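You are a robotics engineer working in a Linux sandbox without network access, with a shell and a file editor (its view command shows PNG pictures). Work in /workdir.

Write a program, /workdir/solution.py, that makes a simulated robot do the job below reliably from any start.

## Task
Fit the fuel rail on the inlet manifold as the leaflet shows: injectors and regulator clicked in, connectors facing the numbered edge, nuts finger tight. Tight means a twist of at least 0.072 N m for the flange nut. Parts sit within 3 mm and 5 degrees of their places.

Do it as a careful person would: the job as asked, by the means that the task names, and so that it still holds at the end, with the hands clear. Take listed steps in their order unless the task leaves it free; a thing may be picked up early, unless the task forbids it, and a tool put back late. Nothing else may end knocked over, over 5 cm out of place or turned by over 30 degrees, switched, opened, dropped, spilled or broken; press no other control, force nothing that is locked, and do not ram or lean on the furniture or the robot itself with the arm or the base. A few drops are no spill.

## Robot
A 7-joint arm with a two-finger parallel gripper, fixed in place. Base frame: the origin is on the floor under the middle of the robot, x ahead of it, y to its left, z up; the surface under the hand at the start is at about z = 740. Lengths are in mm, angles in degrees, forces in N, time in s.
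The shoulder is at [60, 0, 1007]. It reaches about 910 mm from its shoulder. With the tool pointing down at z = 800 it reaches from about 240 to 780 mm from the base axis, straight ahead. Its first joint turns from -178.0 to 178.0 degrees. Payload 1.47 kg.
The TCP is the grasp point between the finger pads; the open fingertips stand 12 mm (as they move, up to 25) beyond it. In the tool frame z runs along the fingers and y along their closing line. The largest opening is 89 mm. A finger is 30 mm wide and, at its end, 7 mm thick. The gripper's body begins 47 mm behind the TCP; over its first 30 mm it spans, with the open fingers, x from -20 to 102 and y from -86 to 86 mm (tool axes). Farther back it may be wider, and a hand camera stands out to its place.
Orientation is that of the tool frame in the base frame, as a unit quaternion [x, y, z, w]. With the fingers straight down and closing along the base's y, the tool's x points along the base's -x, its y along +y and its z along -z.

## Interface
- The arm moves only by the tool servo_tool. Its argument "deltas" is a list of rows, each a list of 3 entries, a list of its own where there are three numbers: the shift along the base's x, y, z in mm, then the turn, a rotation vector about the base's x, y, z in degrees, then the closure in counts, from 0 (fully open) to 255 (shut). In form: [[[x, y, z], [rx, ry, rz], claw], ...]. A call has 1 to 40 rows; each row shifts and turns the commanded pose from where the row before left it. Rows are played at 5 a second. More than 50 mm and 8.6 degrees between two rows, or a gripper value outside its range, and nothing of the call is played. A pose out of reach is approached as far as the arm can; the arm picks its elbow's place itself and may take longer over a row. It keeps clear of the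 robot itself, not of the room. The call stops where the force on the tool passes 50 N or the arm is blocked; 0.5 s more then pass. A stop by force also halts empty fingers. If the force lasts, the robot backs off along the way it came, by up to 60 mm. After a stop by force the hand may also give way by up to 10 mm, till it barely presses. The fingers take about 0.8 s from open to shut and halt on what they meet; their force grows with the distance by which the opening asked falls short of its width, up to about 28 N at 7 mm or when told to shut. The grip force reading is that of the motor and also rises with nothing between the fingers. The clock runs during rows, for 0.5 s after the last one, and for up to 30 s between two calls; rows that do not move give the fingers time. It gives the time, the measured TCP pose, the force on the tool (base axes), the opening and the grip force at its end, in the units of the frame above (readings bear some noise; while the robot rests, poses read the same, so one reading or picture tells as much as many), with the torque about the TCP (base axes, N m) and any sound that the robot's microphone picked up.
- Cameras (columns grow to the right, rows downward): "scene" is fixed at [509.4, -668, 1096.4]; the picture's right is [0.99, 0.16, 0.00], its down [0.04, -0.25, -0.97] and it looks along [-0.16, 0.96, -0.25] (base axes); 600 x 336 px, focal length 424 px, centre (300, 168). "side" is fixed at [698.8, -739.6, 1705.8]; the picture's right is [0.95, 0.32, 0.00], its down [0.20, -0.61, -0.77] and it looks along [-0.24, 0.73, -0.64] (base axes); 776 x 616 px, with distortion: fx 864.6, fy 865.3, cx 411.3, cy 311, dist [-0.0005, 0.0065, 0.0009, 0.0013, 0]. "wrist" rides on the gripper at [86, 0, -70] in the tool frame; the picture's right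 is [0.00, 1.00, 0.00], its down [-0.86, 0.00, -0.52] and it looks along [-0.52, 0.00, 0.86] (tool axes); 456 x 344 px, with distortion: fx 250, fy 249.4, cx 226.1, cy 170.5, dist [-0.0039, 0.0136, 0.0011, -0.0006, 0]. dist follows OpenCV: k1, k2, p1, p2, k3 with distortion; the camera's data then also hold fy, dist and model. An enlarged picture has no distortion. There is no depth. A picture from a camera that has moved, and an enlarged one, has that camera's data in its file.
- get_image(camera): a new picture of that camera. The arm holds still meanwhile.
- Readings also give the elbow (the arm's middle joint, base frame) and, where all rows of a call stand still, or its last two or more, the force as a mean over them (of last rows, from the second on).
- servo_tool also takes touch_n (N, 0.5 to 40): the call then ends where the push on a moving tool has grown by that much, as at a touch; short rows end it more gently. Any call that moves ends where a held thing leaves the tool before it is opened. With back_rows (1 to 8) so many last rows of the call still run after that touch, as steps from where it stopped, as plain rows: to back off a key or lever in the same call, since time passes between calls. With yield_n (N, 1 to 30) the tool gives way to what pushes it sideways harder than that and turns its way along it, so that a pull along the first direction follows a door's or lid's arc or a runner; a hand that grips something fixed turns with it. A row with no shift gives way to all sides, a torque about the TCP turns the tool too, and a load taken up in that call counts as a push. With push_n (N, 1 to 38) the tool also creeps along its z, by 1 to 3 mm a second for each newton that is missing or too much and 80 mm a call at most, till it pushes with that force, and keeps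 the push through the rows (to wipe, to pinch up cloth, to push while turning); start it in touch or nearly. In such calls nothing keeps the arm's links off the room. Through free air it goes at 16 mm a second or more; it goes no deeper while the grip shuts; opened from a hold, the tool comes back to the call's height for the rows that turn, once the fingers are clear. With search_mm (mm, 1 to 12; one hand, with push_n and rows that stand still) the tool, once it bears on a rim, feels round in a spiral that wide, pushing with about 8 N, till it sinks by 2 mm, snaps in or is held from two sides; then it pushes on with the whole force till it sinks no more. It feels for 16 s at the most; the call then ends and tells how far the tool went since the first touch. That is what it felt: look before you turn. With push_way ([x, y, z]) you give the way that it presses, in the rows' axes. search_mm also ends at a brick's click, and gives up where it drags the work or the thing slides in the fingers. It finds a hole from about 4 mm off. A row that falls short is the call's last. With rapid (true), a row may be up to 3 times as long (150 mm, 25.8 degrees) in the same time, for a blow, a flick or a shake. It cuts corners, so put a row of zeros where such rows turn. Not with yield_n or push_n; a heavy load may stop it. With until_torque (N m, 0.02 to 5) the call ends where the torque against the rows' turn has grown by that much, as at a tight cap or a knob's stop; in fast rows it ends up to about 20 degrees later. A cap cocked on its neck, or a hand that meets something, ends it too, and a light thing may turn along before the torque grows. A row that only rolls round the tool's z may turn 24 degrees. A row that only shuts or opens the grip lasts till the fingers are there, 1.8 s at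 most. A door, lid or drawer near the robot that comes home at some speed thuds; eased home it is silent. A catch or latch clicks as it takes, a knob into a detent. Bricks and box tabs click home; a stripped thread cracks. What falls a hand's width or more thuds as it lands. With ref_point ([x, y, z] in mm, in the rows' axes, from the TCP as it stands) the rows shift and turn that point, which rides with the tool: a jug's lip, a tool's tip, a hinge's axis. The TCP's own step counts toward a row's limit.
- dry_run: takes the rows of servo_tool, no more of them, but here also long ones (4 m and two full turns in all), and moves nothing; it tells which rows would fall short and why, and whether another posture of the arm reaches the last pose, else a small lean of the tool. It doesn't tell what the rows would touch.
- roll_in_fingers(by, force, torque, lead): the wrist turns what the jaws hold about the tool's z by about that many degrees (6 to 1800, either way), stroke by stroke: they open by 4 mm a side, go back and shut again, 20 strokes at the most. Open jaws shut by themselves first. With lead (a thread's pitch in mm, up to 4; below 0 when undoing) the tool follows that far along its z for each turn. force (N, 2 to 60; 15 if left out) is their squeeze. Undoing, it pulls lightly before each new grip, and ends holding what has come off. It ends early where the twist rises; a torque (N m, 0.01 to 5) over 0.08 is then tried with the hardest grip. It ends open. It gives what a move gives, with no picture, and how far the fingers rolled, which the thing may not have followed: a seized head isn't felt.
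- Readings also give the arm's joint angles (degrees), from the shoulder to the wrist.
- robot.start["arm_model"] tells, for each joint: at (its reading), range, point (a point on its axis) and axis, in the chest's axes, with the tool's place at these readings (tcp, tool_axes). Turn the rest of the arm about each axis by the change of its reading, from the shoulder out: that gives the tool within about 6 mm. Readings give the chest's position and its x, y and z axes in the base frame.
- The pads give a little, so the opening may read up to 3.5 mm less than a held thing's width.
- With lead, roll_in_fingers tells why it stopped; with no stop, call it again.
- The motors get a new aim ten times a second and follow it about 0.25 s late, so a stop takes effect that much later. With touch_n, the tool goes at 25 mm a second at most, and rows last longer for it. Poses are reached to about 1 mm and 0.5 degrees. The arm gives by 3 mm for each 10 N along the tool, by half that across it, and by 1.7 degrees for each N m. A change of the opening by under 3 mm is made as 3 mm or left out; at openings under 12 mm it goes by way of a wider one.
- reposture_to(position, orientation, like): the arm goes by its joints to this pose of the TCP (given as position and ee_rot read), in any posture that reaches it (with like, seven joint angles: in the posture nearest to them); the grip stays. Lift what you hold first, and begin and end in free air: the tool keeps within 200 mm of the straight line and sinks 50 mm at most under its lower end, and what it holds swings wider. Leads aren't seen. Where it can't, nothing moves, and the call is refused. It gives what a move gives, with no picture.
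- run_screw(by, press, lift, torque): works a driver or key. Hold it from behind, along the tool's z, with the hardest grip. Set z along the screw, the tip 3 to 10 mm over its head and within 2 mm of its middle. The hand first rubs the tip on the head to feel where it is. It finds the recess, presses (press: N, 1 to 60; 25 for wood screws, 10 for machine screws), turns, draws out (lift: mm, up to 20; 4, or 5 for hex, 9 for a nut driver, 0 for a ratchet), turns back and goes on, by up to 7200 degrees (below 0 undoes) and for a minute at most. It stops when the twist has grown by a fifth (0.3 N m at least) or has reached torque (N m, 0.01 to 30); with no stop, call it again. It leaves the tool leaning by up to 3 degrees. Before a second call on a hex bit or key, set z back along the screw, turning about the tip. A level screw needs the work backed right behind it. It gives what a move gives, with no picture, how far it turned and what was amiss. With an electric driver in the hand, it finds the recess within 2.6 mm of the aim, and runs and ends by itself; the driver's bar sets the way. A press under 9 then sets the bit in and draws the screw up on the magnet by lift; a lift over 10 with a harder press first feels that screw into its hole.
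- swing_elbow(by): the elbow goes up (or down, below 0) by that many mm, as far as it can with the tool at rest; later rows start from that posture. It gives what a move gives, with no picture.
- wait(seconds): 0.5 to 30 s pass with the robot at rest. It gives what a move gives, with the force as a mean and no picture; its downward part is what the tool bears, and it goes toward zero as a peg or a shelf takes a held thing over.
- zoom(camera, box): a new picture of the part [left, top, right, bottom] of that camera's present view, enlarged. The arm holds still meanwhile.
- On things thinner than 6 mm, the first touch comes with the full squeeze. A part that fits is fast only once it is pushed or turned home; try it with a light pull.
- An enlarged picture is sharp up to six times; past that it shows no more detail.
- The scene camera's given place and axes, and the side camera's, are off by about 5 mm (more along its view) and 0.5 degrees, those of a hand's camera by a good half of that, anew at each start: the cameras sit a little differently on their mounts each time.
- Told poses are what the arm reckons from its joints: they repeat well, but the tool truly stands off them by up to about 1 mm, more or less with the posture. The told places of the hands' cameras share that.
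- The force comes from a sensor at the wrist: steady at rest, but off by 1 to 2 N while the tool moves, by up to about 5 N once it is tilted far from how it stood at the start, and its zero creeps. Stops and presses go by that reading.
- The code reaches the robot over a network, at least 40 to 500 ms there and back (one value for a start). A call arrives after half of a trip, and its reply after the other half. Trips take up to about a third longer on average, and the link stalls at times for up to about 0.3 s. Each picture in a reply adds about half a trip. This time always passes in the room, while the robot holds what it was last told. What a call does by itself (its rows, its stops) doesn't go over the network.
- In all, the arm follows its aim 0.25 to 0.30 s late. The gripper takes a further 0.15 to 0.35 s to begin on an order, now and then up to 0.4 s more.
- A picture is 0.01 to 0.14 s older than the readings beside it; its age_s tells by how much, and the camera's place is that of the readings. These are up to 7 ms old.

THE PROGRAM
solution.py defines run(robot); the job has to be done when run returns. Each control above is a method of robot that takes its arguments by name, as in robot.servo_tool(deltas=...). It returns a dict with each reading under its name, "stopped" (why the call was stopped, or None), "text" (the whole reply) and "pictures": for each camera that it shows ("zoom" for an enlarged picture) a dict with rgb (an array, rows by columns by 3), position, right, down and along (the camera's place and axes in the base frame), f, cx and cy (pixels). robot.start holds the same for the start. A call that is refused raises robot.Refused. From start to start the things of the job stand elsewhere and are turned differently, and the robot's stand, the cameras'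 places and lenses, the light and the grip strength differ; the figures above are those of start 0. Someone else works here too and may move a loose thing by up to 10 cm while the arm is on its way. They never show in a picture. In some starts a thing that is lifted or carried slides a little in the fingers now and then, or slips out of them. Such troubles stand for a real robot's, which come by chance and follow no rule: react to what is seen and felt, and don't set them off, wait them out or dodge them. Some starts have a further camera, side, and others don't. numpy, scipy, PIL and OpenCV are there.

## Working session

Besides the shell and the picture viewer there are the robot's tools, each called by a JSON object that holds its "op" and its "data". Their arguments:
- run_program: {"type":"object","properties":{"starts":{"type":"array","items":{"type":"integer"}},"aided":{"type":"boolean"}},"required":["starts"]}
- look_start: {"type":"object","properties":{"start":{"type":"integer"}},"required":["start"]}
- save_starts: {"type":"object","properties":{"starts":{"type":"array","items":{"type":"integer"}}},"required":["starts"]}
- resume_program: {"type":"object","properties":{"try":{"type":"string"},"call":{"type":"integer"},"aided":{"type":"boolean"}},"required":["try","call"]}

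Start 0 reads:
time: 0.0
position: [286.4, 439.6, 1042.0]
ee_rot: [0.0, 1.0, 0.0, 0.0]
contact_force: [0.0, 0.0, 0.0]
moment: [0.0, 0.0, 0.0]
finger_gap: 88.8
gripper_force: 0.1
joint angles: [62.3, 2.9, 0.5, 101.1, 0.0, 75.9, -117.3]
elbow: [91.1, 59.8, 1296.9]
chest position: [0.0, -0.2, 1007.1]
chest axes: [[1.0, 0.0, 0.0], [0.0, 1.0, 0.0], [0.0, 0.0, 1.0]]
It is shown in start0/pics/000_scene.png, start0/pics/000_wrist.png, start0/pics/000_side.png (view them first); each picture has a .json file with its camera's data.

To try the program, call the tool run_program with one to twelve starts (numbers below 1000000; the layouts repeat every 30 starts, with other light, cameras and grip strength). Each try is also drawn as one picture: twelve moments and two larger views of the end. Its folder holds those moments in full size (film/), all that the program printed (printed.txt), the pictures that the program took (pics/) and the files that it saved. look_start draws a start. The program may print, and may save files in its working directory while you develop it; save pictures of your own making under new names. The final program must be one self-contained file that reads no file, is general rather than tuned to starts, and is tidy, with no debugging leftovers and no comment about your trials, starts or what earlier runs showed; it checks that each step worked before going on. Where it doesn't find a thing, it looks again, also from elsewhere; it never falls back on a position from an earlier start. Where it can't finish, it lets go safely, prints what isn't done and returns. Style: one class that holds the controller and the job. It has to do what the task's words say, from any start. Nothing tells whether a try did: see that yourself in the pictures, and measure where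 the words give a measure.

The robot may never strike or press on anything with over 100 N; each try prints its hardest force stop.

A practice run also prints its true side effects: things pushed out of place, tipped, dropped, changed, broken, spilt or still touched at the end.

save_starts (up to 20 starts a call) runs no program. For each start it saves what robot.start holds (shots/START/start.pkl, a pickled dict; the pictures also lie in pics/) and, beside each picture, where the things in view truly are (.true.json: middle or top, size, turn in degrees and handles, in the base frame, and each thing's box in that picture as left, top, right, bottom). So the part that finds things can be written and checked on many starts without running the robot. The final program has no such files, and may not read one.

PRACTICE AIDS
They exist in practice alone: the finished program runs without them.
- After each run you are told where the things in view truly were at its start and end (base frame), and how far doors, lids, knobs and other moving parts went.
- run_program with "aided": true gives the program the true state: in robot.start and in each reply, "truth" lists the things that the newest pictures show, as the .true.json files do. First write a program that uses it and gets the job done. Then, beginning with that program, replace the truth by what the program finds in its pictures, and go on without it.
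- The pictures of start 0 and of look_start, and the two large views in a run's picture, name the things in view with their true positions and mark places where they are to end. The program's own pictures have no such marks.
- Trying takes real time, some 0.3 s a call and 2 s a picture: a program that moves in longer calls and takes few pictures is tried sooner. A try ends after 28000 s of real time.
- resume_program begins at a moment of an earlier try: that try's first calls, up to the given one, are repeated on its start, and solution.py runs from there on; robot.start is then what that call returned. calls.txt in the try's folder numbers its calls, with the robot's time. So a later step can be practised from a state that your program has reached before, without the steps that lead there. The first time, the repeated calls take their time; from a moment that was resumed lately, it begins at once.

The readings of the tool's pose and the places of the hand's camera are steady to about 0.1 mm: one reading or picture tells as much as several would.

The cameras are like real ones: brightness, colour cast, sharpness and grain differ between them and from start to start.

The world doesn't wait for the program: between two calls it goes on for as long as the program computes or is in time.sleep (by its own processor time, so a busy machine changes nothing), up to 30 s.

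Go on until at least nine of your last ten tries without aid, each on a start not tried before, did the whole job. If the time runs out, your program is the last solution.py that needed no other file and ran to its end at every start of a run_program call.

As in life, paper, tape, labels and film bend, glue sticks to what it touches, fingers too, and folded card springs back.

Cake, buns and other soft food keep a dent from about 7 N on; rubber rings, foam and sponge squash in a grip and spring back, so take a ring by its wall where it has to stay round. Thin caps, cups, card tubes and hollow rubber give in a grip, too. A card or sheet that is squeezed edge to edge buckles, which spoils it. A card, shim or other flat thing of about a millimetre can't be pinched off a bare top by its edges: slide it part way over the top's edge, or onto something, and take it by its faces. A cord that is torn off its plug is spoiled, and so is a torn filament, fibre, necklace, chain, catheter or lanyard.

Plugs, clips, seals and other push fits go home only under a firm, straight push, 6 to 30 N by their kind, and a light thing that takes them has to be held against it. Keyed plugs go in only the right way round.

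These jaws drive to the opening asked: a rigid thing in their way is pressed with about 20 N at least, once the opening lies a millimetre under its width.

```bash
cd /workdir; ls -laR . | head -50; cat start0/pics/*.json
```

```text
.:
total 16
drwxr-xr-x  4 agent agent 4096 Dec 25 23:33 .
drwxr-xr-x 22 root  root  4096 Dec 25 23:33 ..
drwxr-xr-x  2 agent agent 4096 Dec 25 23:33 pics
drwxr-xr-x  3 agent agent 4096 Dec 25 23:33 start0

./pics:
total 8
drwxr-xr-x 2 agent agent 4096 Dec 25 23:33 .
drwxr-xr-x 4 agent agent 4096 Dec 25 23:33 ..

./start0:
total 12
drwxr-xr-x 3 agent agent 4096 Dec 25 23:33 .
drwxr-xr-x 4 agent agent 4096 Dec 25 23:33 ..
drwxr-xr-x 2 agent agent 4096 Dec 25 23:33 pics

./start0/pics:
total 1112
drwxr-xr-x 2 agent agent   4096 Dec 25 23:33 .
drwxr-xr-x 3 agent agent   4096 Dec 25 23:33 ..
-rw-r--r-- 1 agent agent    196 Jan  1  1970 000_scene.json
-rw-r--r-- 1 agent agent 266824 Jan  1  1970 000_scene.png
-rw-r--r-- 1 agent agent    274 Jan  1  1970 000_side.json
-rw-r--r-- 1 agent agent 633416 Jan  1  1970 000_side.png
-rw-r--r-- 1 agent agent    273 Jan  1  1970 000_wrist.json
-rw-r--r-- 1 agent agent 209711 Jan  1  1970 000_wrist.png
{"position": [509.4, -668.0, 1096.4], "right": [0.9867, 0.1629, 0.0], "down": [0.0406, -0.2458, -0.9685], "along": [-0.1577, 0.9556, -0.2491], "f": 423.9, "cx": 300.0, "cy": 168.0, "age_s": 0.082}{"position": [698.8, -739.6, 1705.8], "right": [0.9487, 0.3163, 0.0], "down": [0.2023, -0.6068, -0.7687], "along": [-0.2431, 0.7292, -0.6397], "f": 864.6, "cx": 411.3, "cy": 311.0, "fy": 865.3, "dist": [-0.0005, 0.0065, 0.0009, 0.0013, 0], "model": "radial", "age_s": 0.098}{"position": [199.9, 439.9, 1112.3], "right": [0.0005, 1.0, -0.0015], "down": [0.8562, 0.0004, 0.5166], "along": [0.5166, -0.0015, -0.8562], "f": 250.0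, "cx": 226.1, "cy": 170.5, "fy": 249.4, "dist": [-0.0039, 0.0136, 0.0011, -0.0006, 0], "model": "radial", "age_s": 0.041}
```

View /workdir/start0/pics/000_scene.png

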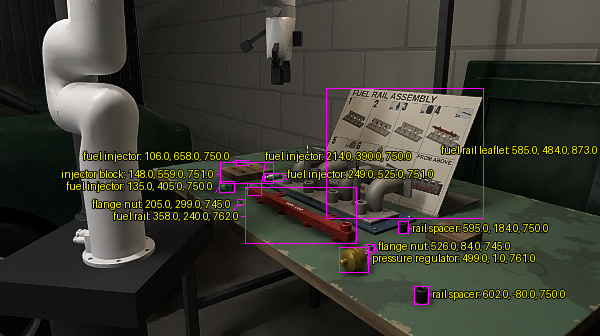

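View /workdir/start0/pics/000_wrist.png

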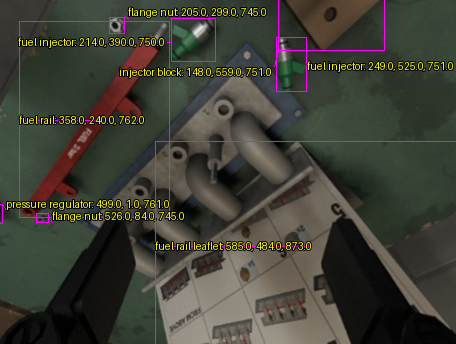

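View /workdir/start0/pics/000_side.png

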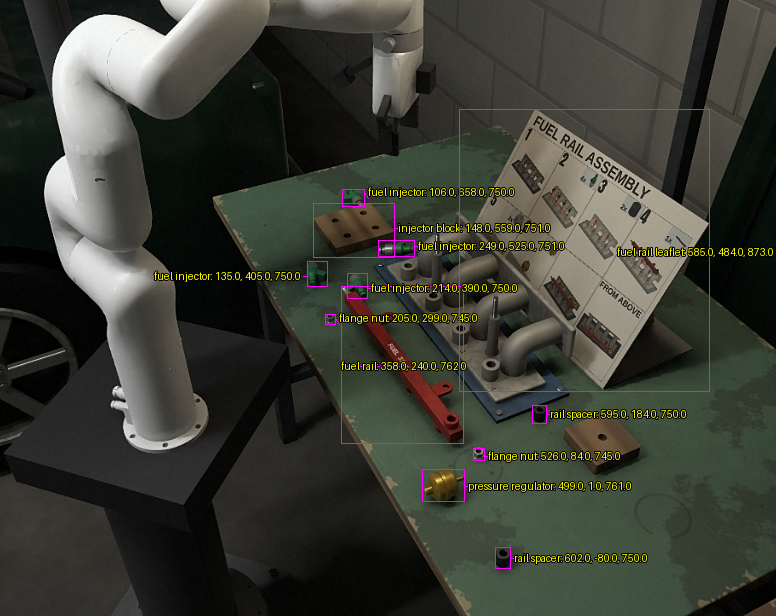

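{"op": "save_starts", "data": {"starts": [0,1,2,3,4,5,6,7,8,9,10,11,12,13,14,15,16,17,18,19]}}

```text
shots/0: start.pkl, pics/000_scene.true.json, pics/000_wrist.true.json, pics/000_side.true.json
shots/1: start.pkl, pics/000_scene.true.json, pics/000_wrist.true.json, pics/000_side.true.json
shots/2: start.pkl, pics/000_scene.true.json, pics/000_wrist.true.json, pics/000_side.true.json
shots/3: start.pkl, pics/000_scene.true.json, pics/000_wrist.true.json, pics/000_side.true.json
shots/4: start.pkl, pics/000_scene.true.json, pics/000_wrist.true.json, pics/000_side.true.json
shots/5: start.pkl, pics/000_scene.true.json, pics/000_wrist.true.json, pics/000_side.true.json
shots/6: start.pkl, pics/000_scene.true.json, pics/000_wrist.true.json, pics/000_side.true.json
shots/7: start.pkl, pics/000_scene.true.json, pics/000_wrist.true.json, pics/000_side.true.json
shots/8: start.pkl, pics/000_scene.true.json, pics/000_wrist.true.json, pics/000_side.true.json
shots/9: start.pkl, pics/000_scene.true.json, pics/000_wrist.true.json, pics/000_side.true.json
shots/10: start.pkl, pics/000_scene.true.json, pics/000_wrist.true.json, pics/000_side.true.json
shots/11: start.pkl, pics/000_scene.true.json, pics/000_wrist.true.json, pics/000_side.true.json
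shots/12: start.pkl, pics/000_scene.true.json, pics/000_wrist.true.json, pics/000_side.true.json
shots/13: start.pkl, pics/000_scene.true.json, pics/000_wrist.true.json, pics/000_side.true.json
shots/14: start.pkl, pics/000_scene.true.json, pics/000_wrist.true.json, pics/000_side.true.json
shots/15: start.pkl, pics/000_scene.true.json, pics/000_wrist.true.json, pics/000_side.true.json
shots/16: start.pkl, pics/000_scene.true.json, pics/000_wrist.true.json, pics/000_side.true.json
shots/17: start.pkl, pics/000_scene.true.json, pics/000_wrist.true.json, pics/000_side.true.json
shots/18: start.pkl, pics/000_scene.true.json, pics/000_wrist.true.json, pics/000_side.true.json
shots/19: start.pkl, pics/000_scene.true.json, pics/000_wrist.true.json, pics/000_side.true.json
```

```bash
cd /workdir; nproc; free -g; python3 -c "import sys,numpy,scipy,cv2,PIL;print(sys.version,numpy.__version__,scipy.__version__,cv2.__version__,PIL.__version__)"; pip list 2>/dev/null | head -80; which gcc g++ cc
```

```text
2
               total        used        free      shared  buff/cache   available
Mem:               3           0           3           0           0           3
Swap:              0           0           0
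3.13.15 (main, Aug  5 2026, 12:25:43) [GCC 15.3.0] 2.3.5 1.16.1 4.12.0 12.3.0which: no gcc in (/usr/local/sbin:/usr/local/bin:/usr/sbin:/usr/bin:/sbin:/bin)
which: no g++ in (/usr/local/sbin:/usr/local/bin:/usr/sbin:/usr/bin:/sbin:/bin)
which: no cc in (/usr/local/sbin:/usr/local/bin:/usr/sbin:/usr/bin:/sbin:/bin)
```

{"op": "save_starts", "data": {"starts": [20,21,22,23,24,25,26,27,28,29]}}

```text
shots/20: start.pkl, pics/000_scene.true.json, pics/000_wrist.true.json, pics/000_side.true.json
shots/21: start.pkl, pics/000_scene.true.json, pics/000_wrist.true.json, pics/000_side.true.json
shots/22: start.pkl, pics/000_scene.true.json, pics/000_wrist.true.json, pics/000_side.true.json
shots/23: start.pkl, pics/000_scene.true.json, pics/000_wrist.true.json, pics/000_side.true.json
shots/24: start.pkl, pics/000_scene.true.json, pics/000_wrist.true.json, pics/000_side.true.json
shots/25: start.pkl, pics/000_scene.true.json, pics/000_wrist.true.json, pics/000_side.true.json
shots/26: start.pkl, pics/000_scene.true.json, pics/000_wrist.true.json, pics/000_side.true.json
shots/27: start.pkl, pics/000_scene.true.json, pics/000_wrist.true.json, pics/000_side.true.json
shots/28: start.pkl, pics/000_scene.true.json, pics/000_wrist.true.json, pics/000_side.true.json
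shots/29: start.pkl, pics/000_scene.true.json, pics/000_wrist.true.json, pics/000_side.true.json
```

```bash
cd /workdir; cat shots/0/pics/000_side.true.json; echo; python3 -c "
import pickle
d=pickle.load(open('shots/0/start.pkl','rb'))
for k,v in d.items():
    if k=='pictures':
        for c,p in v.items(): print(c,{a:(b if a!='rgb' else b.shape) for a,b in p.items()})
    else: print(k,':',v)
"
```

```text
{"time_s": 0.0, "things": [{"name": "fuel rail", "centre": [358.0, 240.0, 762.0], "size": [398.0, 54.0, 44.0], "yaw": -44.0, "tilt": 0, "foot_top_z": [740.0, 784.0], "box": [341, 286, 463, 443]}, {"name": "rail spacer", "centre": [602.0, -80.0, 750.0], "size": [19.0, 19.0, 20.0], "yaw": 108.0, "tilt": 0, "foot_top_z": [740.0, 760.0], "box": [495, 547, 510, 568]}, {"name": "rail spacer", "centre": [595.0, 184.0, 750.0], "size": [19.0, 19.0, 20.0], "yaw": 80.0, "tilt": 0, "foot_top_z": [740.0, 760.0], "box": [532, 405, 546, 423]}, {"name": "fuel injector", "centre": [135.0, 405.0, 750.0], "size": [21.0, 37.0, 67.0], "yaw": 24.0, "tilt": 90, "foot_top_z": [737.0, 762.0], "box": [307, 261, 327, 286]}, {"name": "fuel injector", "centre": [214.0, 390.0, 750.0], "size": [21.0, 37.0, 67.0], "yaw": 38.0, "tilt": 90, "foot_top_z": [737.0, 762.0], "box": [347, 273, 367, 298]}, {"name": "fuel injector", "centre": [249.0, 525.0, 751.0], "size": [21.0, 37.0, 67.0], "yaw": 129.0, "tilt": 85, "foot_top_z": [734.0, 768.0], "box": [378, 240, 414, 256]}, {"name": "fuel injector", "centre": [106.0, 658.0, 750.0], "size": [21.0, 37.0, 67.0], "yaw": -137.0, "tilt": 90, "foot_top_z": [737.0, 762.0], "box": [342, 189, 364, 206]}, {"name": "pressure regulator", "centre": [499.0, 1.0, 761.0], "size": [42.0, 42.0, 61.0], "yaw": 43.0, "tilt": 90, "foot_top_z": [740.0, 782.0], "box": [422, 469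, 464, 501]}, {"name": "flange nut", "centre": [205.0, 299.0, 745.0], "size": [13.0, 15.0, 10.0], "yaw": -171.0, "tilt": 0, "foot_top_z": [740.0, 750.0], "box": [325, 314, 335, 324]}, {"name": "flange nut", "centre": [526.0, 84.0, 745.0], "size": [13.0, 15.0, 10.0], "yaw": -58.0, "tilt": 0, "foot_top_z": [740.0, 750.0], "box": [473, 448, 484, 460]}, {"name": "injector block", "centre": [148.0, 559.0, 751.0], "size": [116.0, 124.0, 22.0], "yaw": -45.0, "tilt": 0, "foot_top_z": [740.0, 762.0], "box": [313, 203, 394, 257]}, {"name": "fuel rail leaflet", "centre": [585.0, 484.0, 873.0], "size": [420.0, 193.0, 265.0], "yaw": -42.0, "tilt": 0, "foot_top_z": [740.0, 1005.0], "box": [459, 109, 709, 391]}]}
stopped : None
text : time: 0.0
position: [286.4, 439.6, 1042.0]
ee_rot: [0.0, 1.0, 0.0, 0.0]
contact_force: [0.0, 0.0, 0.0]
moment: [0.0, 0.0, 0.0]
finger_gap: 88.8
gripper_force: 0.1
joint angles: [62.3, 2.9, 0.5, 101.1, 0.0, 75.9, -117.3]
elbow: [91.1, 59.8, 1296.9]
chest position: [0.0, -0.2, 1007.1]
chest axes: [[1.0, 0.0, 0.0], [0.0, 1.0, 0.0], [0.0, 0.0, 1.0]]
time : 0.0
position : [286.4, 439.6, 1042.0]
ee_rot : [0.0, 1.0, 0.0, 0.0]
contact_force : [0.0, 0.0, 0.0]
moment : [0.0, 0.0, 0.0]
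finger_gap : 88.8
gripper_force : 0.1
joint angles : [62.3, 2.9, 0.5, 101.1, 0.0, 75.9, -117.3]
elbow : [91.1, 59.8, 1296.9]
chest position : [0.0, -0.2, 1007.1]
chest axes : [[1.0, 0.0, 0.0], [0.0, 1.0, 0.0], [0.0, 0.0, 1.0]]
scene {'position': array([ 509.4, -668. , 1096.4]), 'right': array([0.9867, 0.1629, 0.    ]), 'down': array([ 0.0406, -0.2458, -0.9685]), 'along': array([-0.1577,  0.9556, -0.2491]), 'f': 423.9, 'cx': 300.0, 'cy': 168.0, 'age_s': 0.082, 'rgb': (336, 600, 3)}
wrist {'position': array([ 199.9,  439.9, 1112.3]), 'right': array([ 5.0e-04,  1.0e+00, -1.5e-03]), 'down': array([8.562e-01, 4.000e-04, 5.166e-01]), 'along': array([ 0.5166, -0.0015, -0.8562]), 'f': 250.0, 'cx': 226.1, 'cy': 170.5, 'fy': 249.4, 'dist': array([-0.0039,  0.0136,  0.0011, -0.0006,  0.    ]), 'model': 'radial', 'age_s': 0.041, 'rgb': (344, 456, 3)}
side {'position': array([ 698.8, -739.6, 1705.8]), 'right': array([0.9487, 0.3163, 0.    ]), 'down': array([ 0.2023, -0.6068, -0.7687]), 'along': array([-0.2431,  0.7292, -0.6397]), 'f': 864.6, 'cx': 411.3, 'cy': 311.0, 'fy': 865.3, 'dist': array([-0.0005,  0.0065,  0.0009,  0.0013,  0.    ]), 'model': 'radial', 'age_s': 0.098, 'rgb': (616, 776, 3)}
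arm_model : {'at': [62.28, 2.93, 0.47, 101.15, -0.02, 75.93, -117.26], 'range': [[-175.0, 175.0], [-116.0, 118.0], [-175.0, 175.0], [-3.0, 181.0], [-175.0, 175.0], [-95.0, 178.0], [-175.0, 175.0]], 'point': [[60.0, 0.0, 0.0], [60.0, 0.0, 0.0], [67.0, 13.2, 292.6], [91.0, 59.9, 289.9], [251.7, 372.0, 281.8], [251.7, 372.0, 281.8], [286.5, 439.5, 184.8]], 'axis': [[0.0, 0.0, 1.0], [-0.8853, 0.4651, 0.0], [0.0237, 0.0452, 0.9987], [-0.889, 0.4579, 0.0004], [0.444, 0.8624, -0.2432], [-0.8891, 0.4578, 0.0001], [-0.0002, -0.0001, -1.0]], 'slides': [False, False, False, False, False, False, False], 'tcp': [286.4, 439.5, 35.0], 'tool_axes': [[-1.0, -0.0003, 0.0002], [-0.0003, 1.0, -0.0001], [-0.0002, -0.0001, -1.0]]}
```

```bash
cd /workdir; cat > solution.py <<'E'
import numpy as np
def run(robot):
    for cam,box in [("side",[459,109,590,240]),("side",[560,140,710,290]),("side",[459,200,600,340]),("side",[550,250,700,391]),
                    ("scene",[325,85,410,160]),("scene",[400,85,485,160]),("scene",[325,130,410,205]),("scene",[400,140,485,220]),
                    ("side",[300,180,430,310]),("side",[370,220,520,370]),("side",[410,310,570,460]),("side",[410,430,540,580]),("side",[550,400,660,490])]:
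        r=robot.zoom(camera=cam,box=box)
        print(r.keys(), r['text'], {k:(v['rgb'].shape,v['f'],v['cx'],v['cy']) for k,v in r['pictures'].items()})
    r=robot.servo_tool(deltas=[[[0,0,0],[0,0,0],0]])
    print(r.keys(), r['text'], r['pictures'].keys())
    print([a for a in dir(robot)])
E
python3 - <<'E'
import json,glob
for s in range(30):
    T={}
    for c in ['scene','wrist','side']:
        try:
            for t in json.load(open(f'/workdir/shots/{s}/pics/000_{c}.true.json'))['things']: T[(t['name'],tuple(t['centre']))]=t
        except Exception as e: print(s,e)
    import pickle
    d=pickle.load(open(f'/workdir/shots/{s}/start.pkl','rb'))
    print('---',s,d['position'],d['ee_rot'],d['chest position'],{c:p['rgb'].shape for c,p in d['pictures'].items()})
    if s<8:
      for k,t in sorted(T.items()): print('  ',t['name'],t['centre'],t['size'],t['yaw'],t['tilt'],t['foot_top_z'])
E
```

```text
--- 0 [286.4, 439.6, 1042.0] [0.0, 1.0, 0.0, 0.0] [0.0, -0.2, 1007.1] {'scene': (336, 600, 3), 'wrist': (344, 456, 3), 'side': (616, 776, 3)}
   flange nut [205.0, 299.0, 745.0] [13.0, 15.0, 10.0] -171.0 0 [740.0, 750.0]
   flange nut [526.0, 84.0, 745.0] [13.0, 15.0, 10.0] -58.0 0 [740.0, 750.0]
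   fuel injector [106.0, 658.0, 750.0] [21.0, 37.0, 67.0] -137.0 90 [737.0, 762.0]
   fuel injector [135.0, 405.0, 750.0] [21.0, 37.0, 67.0] 24.0 90 [737.0, 762.0]
   fuel injector [214.0, 390.0, 750.0] [21.0, 37.0, 67.0] 38.0 90 [737.0, 762.0]
   fuel injector [249.0, 525.0, 751.0] [21.0, 37.0, 67.0] 129.0 85 [734.0, 768.0]
   fuel rail [358.0, 240.0, 762.0] [398.0, 54.0, 44.0] -44.0 0 [740.0, 784.0]
   fuel rail leaflet [585.0, 484.0, 873.0] [420.0, 193.0, 265.0] -42.0 0 [740.0, 1005.0]
   injector block [148.0, 559.0, 751.0] [116.0, 124.0, 22.0] -45.0 0 [740.0, 762.0]
   pressure regulator [499.0, 1.0, 761.0] [42.0, 42.0, 61.0] 43.0 90 [740.0, 782.0]
   rail spacer [595.0, 184.0, 750.0] [19.0, 19.0, 20.0] 80.0 0 [740.0, 760.0]
   rail spacer [602.0, -80.0, 750.0] [19.0, 19.0, 20.0] 108.0 0 [740.0, 760.0]
--- 1 [436.2, -13.0, 1088.6] [0.0, 1.0, -0.001, 0.001] [-0.1, 0.1, 1007.1] {'scene': (336, 600, 3), 'wrist': (344, 456, 3), 'side': (616, 776, 3)}
   flange nut [622.0, 32.0, 745.0] [13.0, 15.0, 10.0] -56.0 0 [740.0, 750.0]
   flange nut [754.0, 13.0, 745.0] [13.0, 15.0, 10.0] -99.0 0 [740.0, 750.0]
   fuel injector [45.0, 542.0, 750.0] [21.0, 37.0, 67.0] -74.0 90 [737.0, 762.0]
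   fuel injector [206.0, 240.0, 750.0] [21.0, 37.0, 67.0] -113.0 90 [737.0, 762.0]
   fuel injector [316.0, 578.0, 757.0] [21.0, 37.0, 67.0] 108.0 90 [736.0, 778.0]
   fuel injector [325.0, 334.0, 751.0] [21.0, 37.0, 67.0] -92.0 98 [734.0, 768.0]
   fuel rail [293.0, 283.0, 762.0] [398.0, 54.0, 44.0] -41.0 0 [740.0, 784.0]
   pressure regulator [615.0, -67.0, 761.0] [42.0, 42.0, 61.0] 55.0 90 [740.0, 782.0]
   rail spacer [485.0, 94.0, 750.0] [19.0, 19.0, 20.0] -135.0 0 [740.0, 760.0]
   rail spacer [588.0, 398.0, 750.0] [19.0, 19.0, 20.0] 92.0 0 [740.0, 760.0]
--- 2 [431.6, 241.6, 1047.9] [-0.001, 1.0, 0.0, 0.001] [0.0, -0.2, 1006.9] {'scene': (336, 600, 3), 'wrist': (344, 456, 3), 'side': (616, 776, 3)}
   flange nut [371.0, 175.0, 745.0] [13.0, 15.0, 10.0] 137.0 0 [740.0, 750.0]
   flange nut [709.0, -62.0, 745.0] [13.0, 15.0, 10.0] 43.0 0 [740.0, 750.0]
   fuel injector [168.0, 628.0, 750.0] [21.0, 37.0, 67.0] -3.0 90 [737.0, 762.0]
   fuel injector [232.0, 286.0, 750.0] [21.0, 37.0, 67.0] -98.0 90 [737.0, 762.0]
   fuel injector [303.0, 721.0, 750.0] [21.0, 37.0, 67.0] -140.0 90 [737.0, 762.0]
   fuel injector [375.0, 562.0, 750.0] [21.0, 37.0, 67.0] -87.0 90 [737.0, 762.0]
   fuel rail [394.0, 300.0, 762.0] [398.0, 54.0, 44.0] 139.0 0 [740.0, 784.0]
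   pressure regulator [661.0, 108.0, 761.0] [42.0, 42.0, 61.0] -29.0 90 [740.0, 782.0]
   rail spacer [771.0, 265.0, 750.0] [19.0, 19.0, 20.0] -14.0 0 [740.0, 760.0]
   rail spacer [853.0, 111.0, 750.0] [19.0, 19.0, 20.0] -97.0 0 [740.0, 760.0]
--- 3 [379.7, 170.2, 1132.3] [0.0, 1.0, 0.001, 0.0] [-0.1, -0.1, 1007.0] {'scene': (336, 600, 3), 'wrist': (344, 456, 3), 'side': (616, 776, 3)}
   flange nut [307.0, 41.0, 745.0] [13.0, 15.0, 10.0] 21.0 0 [740.0, 750.0]
   flange nut [377.0, -215.0, 745.0] [13.0, 15.0, 10.0] 62.0 0 [740.0, 750.0]
   fuel injector [358.0, 483.0, 750.0] [21.0, 37.0, 67.0] 67.0 90 [737.0, 762.0]
   fuel injector [398.0, 588.0, 750.0] [21.0, 37.0, 67.0] 169.0 90 [737.0, 762.0]
   fuel injector [604.0, 446.0, 750.0] [21.0, 37.0, 67.0] 104.0 90 [737.0, 762.0]
   fuel injector [629.0, 493.0, 750.0] [21.0, 37.0, 67.0] 118.0 90 [737.0, 762.0]
   fuel rail [398.0, 122.0, 762.0] [398.0, 54.0, 44.0] 100.0 0 [740.0, 784.0]
   pressure regulator [371.0, -151.0, 761.0] [42.0, 42.0, 61.0] -47.0 90 [740.0, 782.0]
   rail spacer [531.0, -239.0, 750.0] [19.0, 19.0, 20.0] -145.0 0 [740.0, 760.0]
   rail spacer [765.0, -118.0, 750.0] [19.0, 19.0, 20.0] -178.0 0 [740.0, 760.0]
--- 4 [447.8, -154.4, 1093.2] [0.0, 1.0, 0.0, 0.0] [0.0, -0.2, 1006.9] {'scene': (336, 600, 3), 'wrist': (344, 456, 3), 'side': (616, 776, 3)}
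   flange nut [577.0, -399.0, 745.0] [13.0, 15.0, 10.0] 117.0 0 [740.0, 750.0]
   flange nut [781.0, -197.0, 745.0] [13.0, 15.0, 10.0] 153.0 0 [740.0, 750.0]
   fuel injector [378.0, 293.0, 750.0] [21.0, 37.0, 67.0] -137.0 90 [737.0, 762.0]
   fuel injector [421.0, 468.0, 750.0] [21.0, 37.0, 67.0] -122.0 90 [737.0, 762.0]
   fuel injector [557.0, 511.0, 750.0] [21.0, 37.0, 67.0] 130.0 90 [737.0, 762.0]
   fuel injector [641.0, 404.0, 750.0] [21.0, 37.0, 67.0] 47.0 90 [737.0, 762.0]
   fuel rail [441.0, 68.0, 762.0] [398.0, 54.0, 44.0] -98.0 0 [740.0, 784.0]
   pressure regulator [334.0, -94.0, 761.0] [42.0, 42.0, 61.0] -29.0 90 [740.0, 782.0]
   rail spacer [479.0, -187.0, 750.0] [19.0, 19.0, 20.0] -11.0 0 [740.0, 760.0]
   rail spacer [631.0, -160.0, 750.0] [19.0, 19.0, 20.0] -164.0 0 [740.0, 760.0]
   regulator block [600.0, -280.0, 751.0] [80.0, 80.0, 22.0] -90.0 0 [740.0, 762.0]
--- 5 [415.6, -68.1, 1078.4] [-0.001, 1.0, -0.001, 0.0] [-0.0, -0.2, 1007.1] {'scene': (336, 600, 3), 'wrist': (344, 456, 3), 'side': (616, 776, 3)}
   flange nut [684.0, -19.0, 745.0] [13.0, 15.0, 10.0] -160.0 0 [740.0, 750.0]
   flange nut [760.0, -6.0, 745.0] [13.0, 15.0, 10.0] 33.0 0 [740.0, 750.0]
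   fuel injector [294.0, 478.0, 750.0] [21.0, 37.0, 67.0] 111.0 90 [737.0, 762.0]
   fuel injector [313.0, 535.0, 750.0] [21.0, 37.0, 67.0] -23.0 90 [737.0, 762.0]
   fuel injector [338.0, 527.0, 750.0] [21.0, 37.0, 67.0] 174.0 90 [737.0, 762.0]
   fuel injector [624.0, 555.0, 750.0] [21.0, 37.0, 67.0] -60.0 90 [737.0, 762.0]
   fuel rail [369.0, 215.0, 762.0] [398.0, 54.0, 44.0] 65.0 0 [740.0, 784.0]
   pressure regulator [645.0, -91.0, 761.0] [42.0, 42.0, 61.0] 85.0 90 [740.0, 782.0]
   rail spacer [411.0, -204.0, 750.0] [19.0, 19.0, 20.0] -88.0 0 [740.0, 760.0]
   rail spacer [474.0, -132.0, 750.0] [19.0, 19.0, 20.0] 84.0 0 [740.0, 760.0]
   regulator block [600.0, -180.0, 751.0] [80.0, 80.0, 22.0] -90.0 0 [740.0, 762.0]
--- 6 [233.7, 380.7, 1072.4] [-0.001, 1.0, 0.0, 0.0] [-0.1, -0.1, 1006.8] {'scene': (336, 600, 3), 'wrist': (344, 456, 3), 'side': (616, 776, 3)}
   flange nut [446.0, 86.0, 745.0] [13.0, 15.0, 10.0] -155.0 0 [740.0, 750.0]
   flange nut [485.0, 134.0, 745.0] [13.0, 15.0, 10.0] 132.0 0 [740.0, 750.0]
   fuel injector [241.0, 670.0, 750.0] [21.0, 37.0, 67.0] 24.0 90 [737.0, 762.0]
   fuel injector [259.0, 514.0, 755.0] [21.0, 37.0, 67.0] 173.0 109 [731.0, 779.0]
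   fuel injector [287.0, 567.0, 750.0] [21.0, 37.0, 67.0] -57.0 90 [737.0, 762.0]
   fuel injector [299.0, 391.0, 750.0] [21.0, 37.0, 67.0] -42.0 90 [737.0, 762.0]
   fuel rail [242.0, 329.0, 762.0] [398.0, 54.0, 44.0] 138.0 0 [740.0, 784.0]
   injector block [184.0, 594.0, 751.0] [116.0, 124.0, 22.0] -45.0 0 [740.0, 762.0]
   pressure regulator [728.0, 269.0, 761.0] [42.0, 42.0, 61.0] -77.0 90 [740.0, 782.0]
   rail spacer [447.0, 263.0, 750.0] [19.0, 19.0, 20.0] -102.0 0 [740.0, 760.0]
   rail spacer [572.0, 165.0, 750.0] [19.0, 19.0, 20.0] 8.0 0 [740.0, 760.0]
--- 7 [494.5, -51.7, 1043.6] [0.0, 1.0, 0.001, 0.0] [0.0, 0.0, 1006.9] {'scene': (336, 600, 3), 'wrist': (344, 456, 3), 'side': (616, 776, 3)}
   flange nut [435.0, -331.0, 745.0] [13.0, 15.0, 10.0] -166.0 0 [740.0, 750.0]
   flange nut [551.0, -453.0, 745.0] [13.0, 15.0, 10.0] -37.0 0 [740.0, 750.0]
   fuel injector [363.0, 204.0, 750.0] [21.0, 37.0, 67.0] 89.0 90 [737.0, 762.0]
   fuel injector [386.0, 352.0, 750.0] [21.0, 37.0, 67.0] -111.0 90 [737.0, 762.0]
   fuel injector [622.0, 238.0, 750.0] [21.0, 37.0, 67.0] 57.0 90 [737.0, 762.0]
   fuel injector [635.0, 185.0, 750.0] [21.0, 37.0, 67.0] 16.0 90 [737.0, 762.0]
   fuel rail [457.0, -62.0, 762.0] [398.0, 54.0, 44.0] -100.0 0 [740.0, 784.0]
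   fuel rail leaflet [827.0, 34.0, 873.0] [420.0, 193.0, 265.0] -94.0 0 [740.0, 1005.0]
   injector block [500.0, 290.0, 751.0] [116.0, 124.0, 22.0] -90.0 0 [740.0, 762.0]
   pressure regulator [476.0, -325.0, 761.0] [42.0, 42.0, 61.0] 28.0 90 [740.0, 782.0]
   rail spacer [668.0, -240.0, 750.0] [19.0, 19.0, 20.0] -82.0 0 [740.0, 760.0]
   rail spacer [672.0, -292.0, 750.0] [19.0, 19.0, 20.0] 34.0 0 [740.0, 760.0]
--- 8 [389.8, 171.4, 1117.3] [0.0, 1.0, 0.0, 0.001] [-0.2, 0.1, 1007.0] {'scene': (336, 600, 3), 'wrist': (344, 456, 3), 'side': (616, 776, 3)}
--- 9 [142.6, 449.8, 1113.1] [0.0, 1.0, 0.0, 0.0] [0.1, -0.1, 1006.9] {'scene': (336, 600, 3), 'wrist': (344, 456, 3), 'side': (616, 776, 3)}
--- 10 [386.0, -318.2, 1128.1] [0.0, 1.0, 0.0, 0.0] [0.0, -0.1, 1007.0] {'scene': (336, 600, 3), 'wrist': (344, 456, 3), 'side': (616, 776, 3)}
--- 11 [369.4, 279.1, 1085.0] [0.0, 1.0, 0.0, 0.0] [0.0, -0.1, 1007.0] {'scene': (336, 600, 3), 'wrist': (344, 456, 3), 'side': (616, 776, 3)}
--- 12 [372.0, -331.5, 1068.8] [0.001, 1.0, 0.0, 0.0] [-0.1, -0.0, 1006.9] {'scene': (336, 600, 3), 'wrist': (344, 456, 3), 'side': (616, 776, 3)}
--- 13 [355.8, 30.9, 1110.9] [0.0, 1.0, 0.0, 0.0] [0.1, -0.1, 1006.9] {'scene': (336, 600, 3), 'wrist': (344, 456, 3), 'side': (616, 776, 3)}
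--- 14 [266.5, 327.1, 1043.3] [0.0, 1.0, 0.0, 0.0] [0.1, 0.1, 1007.0] {'scene': (336, 600, 3), 'wrist': (344, 456, 3), 'side': (616, 776, 3)}
--- 15 [310.3, -393.2, 1050.9] [0.0, 1.0, 0.0, 0.0] [-0.1, 0.1, 1006.9] {'scene': (336, 600, 3), 'wrist': (344, 456, 3), 'side': (616, 776, 3)}
--- 16 [284.7, -445.6, 1069.0] [0.001, 1.0, 0.0, 0.0] [0.2, 0.0, 1006.8] {'scene': (336, 600, 3), 'wrist': (344, 456, 3), 'side': (616, 776, 3)}
--- 17 [439.0, -173.7, 1049.5] [0.0, 1.0, 0.0, 0.0] [0.0, -0.1, 1007.0] {'scene': (336, 600, 3), 'wrist': (344, 456, 3), 'side': (616, 776, 3)}
--- 18 [388.4, 344.0, 1080.0] [-0.001, 1.0, 0.0, 0.0] [0.0, 0.1, 1006.9] {'scene': (336, 600, 3), 'wrist': (344, 456, 3), 'side': (616, 776, 3)}
--- 19 [92.9, 483.7, 1106.6] [0.0, 1.0, 0.0, 0.0] [-0.0, 0.2, 1006.8] {'scene': (336, 600, 3), 'wrist': (344, 456, 3), 'side': (616, 776, 3)}
--- 20 [399.0, 355.0, 1053.6] [0.0, 1.0, 0.0, 0.0] [0.2, -0.2, 1007.0] {'scene': (336, 600, 3), 'wrist': (344, 456, 3), 'side': (616, 776, 3)}
--- 21 [347.8, -124.3, 1142.4] [0.0, 1.0, 0.0, 0.0] [-0.0, 0.0, 1006.9] {'scene': (336, 600, 3), 'wrist': (344, 456, 3), 'side': (616, 776, 3)}
--- 22 [262.1, -320.4, 1127.5] [0.001, 1.0, -0.001, 0.0] [0.0, -0.1, 1007.0] {'scene': (336, 600, 3), 'wrist': (344, 456, 3), 'side': (616, 776, 3)}
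--- 23 [331.1, 323.3, 1120.7] [0.0, 1.0, 0.0, 0.0] [-0.1, 0.1, 1007.0] {'scene': (336, 600, 3), 'wrist': (344, 456, 3), 'side': (616, 776, 3)}
--- 24 [205.0, 352.8, 1137.4] [0.001, 1.0, 0.0, 0.0] [-0.1, 0.1, 1006.9] {'scene': (336, 600, 3), 'wrist': (344, 456, 3), 'side': (616, 776, 3)}
--- 25 [356.6, -334.8, 1051.8] [0.001, 1.0, 0.0, -0.001] [-0.0, 0.0, 1007.1] {'scene': (336, 600, 3), 'wrist': (344, 456, 3), 'side': (616, 776, 3)}
--- 26 [160.4, 451.3, 1105.2] [0.0, 1.0, 0.0, 0.0] [0.0, 0.1, 1006.9] {'scene': (336, 600, 3), 'wrist': (344, 456, 3), 'side': (616, 776, 3)}
--- 27 [388.8, 52.5, 1077.0] [0.0, 1.0, 0.001, 0.001] [-0.2, 0.1, 1006.9] {'scene': (336, 600, 3), 'wrist': (344, 456, 3), 'side': (616, 776, 3)}
--- 28 [178.7, 441.0, 1043.4] [0.0, 1.0, 0.0, 0.0] [0.1, 0.0, 1007.0] {'scene': (336, 600, 3), 'wrist': (344, 456, 3), 'side': (616, 776, 3)}
--- 29 [388.7, 39.3, 1085.5] [-0.001, 1.0, 0.0, -0.001] [0.0, -0.1, 1007.0] {'scene': (336, 600, 3), 'wrist': (344, 456, 3), 'side': (616, 776, 3)}
```

{"op": "run_program", "data": {"starts": [0], "aided": true}}

```text
start 0: the program ran to its end; ended at 6 s after 14 calls; force stops 0; side effects: none; picture: runs/003_start0/film.png
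truly, at the start (base frame, mm): fuel rail middle [358.0, 240.0, 762.0], turned -44.0 degrees; rail spacer middle [602.0, -80.0, 750.0], turned 108.0 degrees; rail spacer middle [595.0, 184.0, 750.0], turned 80.0 degrees; fuel injector middle [135.0, 405.0, 750.0], turned 24.0 degrees; fuel injector middle [214.0, 390.0, 750.0], turned 38.0 degrees; fuel injector middle [249.0, 525.0, 751.0], turned 129.0 degrees; fuel injector middle [106.0, 658.0, 750.0], turned -137.0 degrees; pressure regulator middle [499.0, 1.0, 761.0], turned 43.0 degrees; flange nut middle [205.0, 299.0, 745.0], turned -171.0 degrees; flange nut middle [526.0, 84.0, 745.0], turned -58.0 degrees; injector block middle [148.0, 559.0, 751.0], turned -45.0 degrees; fuel rail leaflet middle [585.0, 484.0, 873.0], turned -42.0 degrees
truly, at the end (base frame, mm): fuel rail middle [358.0, 240.0, 762.0], turned -44.0 degrees; rail spacer middle [602.0, -80.0, 750.0], turned 108.0 degrees; rail spacer middle [595.0, 184.0, 750.0], turned 80.0 degrees; fuel injector middle [135.0, 405.0, 750.0], turned 24.0 degrees; fuel injector middle [214.0, 390.0, 750.0], turned 38.0 degrees; fuel injector middle [249.0, 525.0, 751.0], turned 129.0 degrees; fuel injector middle [106.0, 658.0, 750.0], turned -137.0 degrees; pressure regulator middle [499.0, 1.0, 761.0], turned 43.0 degrees; flange nut middle [205.0, 299.0, 745.0], turned -171.0 degrees; flange nut middle [526.0, 84.0, 745.0], turned -58.0 degrees; injector block middle [148.0, 559.0, 751.0], turned -45.0 degrees; fuel rail leaflet middle [585.0, 484.0, 873.0], turned -42.0 degrees
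.48 times; it has an f, cx and cy of its own', 'truth', 'pictures']) 4.48 times; it has an f, cx and cy of its own {'zoom': ((336, 600, 3), 1899.2, -2.4, 170.2)}
dict_keys(['stopped', 'text', '4.20 times; it has an f, cx and cy of its own', 'truth', 'pictures']) 4.20 times; it has an f, cx and cy of its own {'zoom': ((336, 600, 3), 1780.5, -298.5, 117.6)}
dict_keys(['stopped', 'text', '4.74 times; it has an f, cx and cy of its own', 'truth', 'pictures']) 4.74 times; it has an f, cx and cy of its own {'zoom': ((616, 776, 3), 4095.6, 607.6, 620.4)}
dict_keys(['stopped', 'text', '4.11 times; it has an f, cx and cy of its own', 'truth', 'pictures']) 4.11 times; it has an f, cx and cy of its own {'zoom': ((616, 776, 3), 3550.7, 249.6, 373.4)}
dict_keys(['stopped', 'text', '4.11 times; it has an f, cx and cy of its own', 'truth', 'pictures']) 4.11 times; it has an f, cx and cy of its own {'zoom': ((616, 776, 3), 3552.7, 64.8, 4.1)}
dict_keys(['stopped', 'text', '4.11 times; it has an f, cx and cy of its own', 'truth', 'pictures']) 4.11 times; it has an f, cx and cy of its own {'zoom': ((616, 776, 3), 3554.8, 126.5, -488.5)}
dict_keys(['stopped', 'text', '6.85 times; it has an f, cx and cy of its own', 'truth', 'pictures']) 6.85 times; it has an f, cx and cy of its own {'zoom': ((616, 776, 3), 5925.7, -937.8, -608.8)}
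dict_keys(['stopped', 'text', 'time', 'position', 'ee_rot', 'contact_force', 'mean force', 'moment', 'finger_gap', 'gripper_force', 'joint angles', 'elbow', "joints allow a turn about the tool's z of", 'chest position', 'chest axes', 'truth', 'pictures']) time: 5.7
position: [286.5, 439.6, 1042.0]
ee_rot: [0.0, 1.0, 0.0, 0.0]
contact_force: [0.0, 0.1, 0.1]
mean force: [0.01, 0.1, 0.09]
moment: [-0.01, 0.0, -0.01]
finger_gap: 88.8
gripper_force: 0.1
joint angles: [62.3, 2.9, 0.5, 101.1, 0.0, 75.9, -117.3]
elbow: [91.1, 59.8, 1296.9]
joints allow a turn about the tool's z of: [290.0, -50.0]
chest position: [0.0, -0.2, 1007.1]
chest axes: [[1.0, 0.0, 0.0], [0.0, 1.0, 0.0], [0.0, 0.0, 1.0]] dict_keys([])
['Refused', '__class__', '__delattr__', '__dict__', '__dir__', '__doc__', '__eq__', '__firstlineno__', '__format__', '__ge__', '__getattr__', '__getattribute__', '__getstate__', '__gt__', '__hash__', '__init__', '__init_subclass__', '__le__', '__lt__', '__module__', '__ne__', '__new__', '__reduce__', '__reduce_ex__', '__repr__', '__setattr__', '__sizeof__', '__static_attributes__', '__str__', '__subclasshook__', '__weakref__', '_answer', '_n', 'start']
```

```bash
cd /workdir; ls runs/003_start0 runs/003_start0/*; cat runs/003_start0/calls.txt
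```

```text
runs/003_start0/calls.txt
runs/003_start0/film.png
runs/003_start0/printed.txt
runs/003_start0/solution.py

runs/003_start0:
calls.txt
film
film.png
pics
printed.txt
solution.py

runs/003_start0/film:
00_0s.png
01_0s.png
02_0s.png
03_6s.png
04_6s.png
05_6s.png
06_6s.png
07_6s.png
08_6s.png
09_6s.png
10_6s.png
11_6s.png

runs/003_start0/pics:
000_scene.json
000_scene.png
000_side.json
000_side.png
000_wrist.json
000_wrist.png
001_zoom.json
001_zoom.png
002_zoom.json
002_zoom.png
003_zoom.json
003_zoom.png
004_zoom.json
004_zoom.png
005_zoom.json
005_zoom.png
006_zoom.json
006_zoom.png
007_zoom.json
007_zoom.png
008_zoom.json
008_zoom.png
009_zoom.json
009_zoom.png
010_zoom.json
010_zoom.png
011_zoom.json
011_zoom.png
012_zoom.json
012_zoom.png
013_zoom.json
013_zoom.png
1 0.2 s zoom
2 0.5 s zoom
3 0.9 s zoom
4 1.3 s zoom
5 1.6 s zoom
6 2.0 s zoom
7 2.4 s zoom
8 2.7 s zoom
9 3.1 s zoom
10 3.4 s zoom
11 3.8 s zoom
12 4.2 s zoom
13 4.5 s zoom
14 5.7 s servo_tool
```

```bash
cd /workdir; mkdir -p v; cat > mont.py <<'E'
import sys
from PIL import Image
def mont(files,out,cols=2,scale=1.0):
    ims=[Image.open(f).convert('RGB') if isinstance(f,str) else Image.fromarray(f) for f in files]
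    ims=[i.resize((int(i.width*scale),int(i.height*scale)),Image.LANCZOS) for i in ims] if scale!=1 else ims
    w=max(i.width for i in ims);h=max(i.height for i in ims)
    rows=(len(ims)+cols-1)//cols
    M=Image.new('RGB',(w*cols,h*rows))
    for k,i in enumerate(ims): M.paste(i,((k%cols)*w,(k//cols)*h))
    M.save(out)
if __name__=='__main__':
    mont(sys.argv[4:],sys.argv[1],int(sys.argv[2]),float(sys.argv[3]))
E
P=runs/003_start0/pics; python3 mont.py v/a.png 2 1 $P/00{1,2,3,4}_zoom.png; python3 mont.py v/b.png 2 1.3 $P/00{5,6,7,8}_zoom.png; python3 mont.py v/c.png 2 1 $P/0{09,10,11,12}_zoom.png
```

```text
(no output)
```

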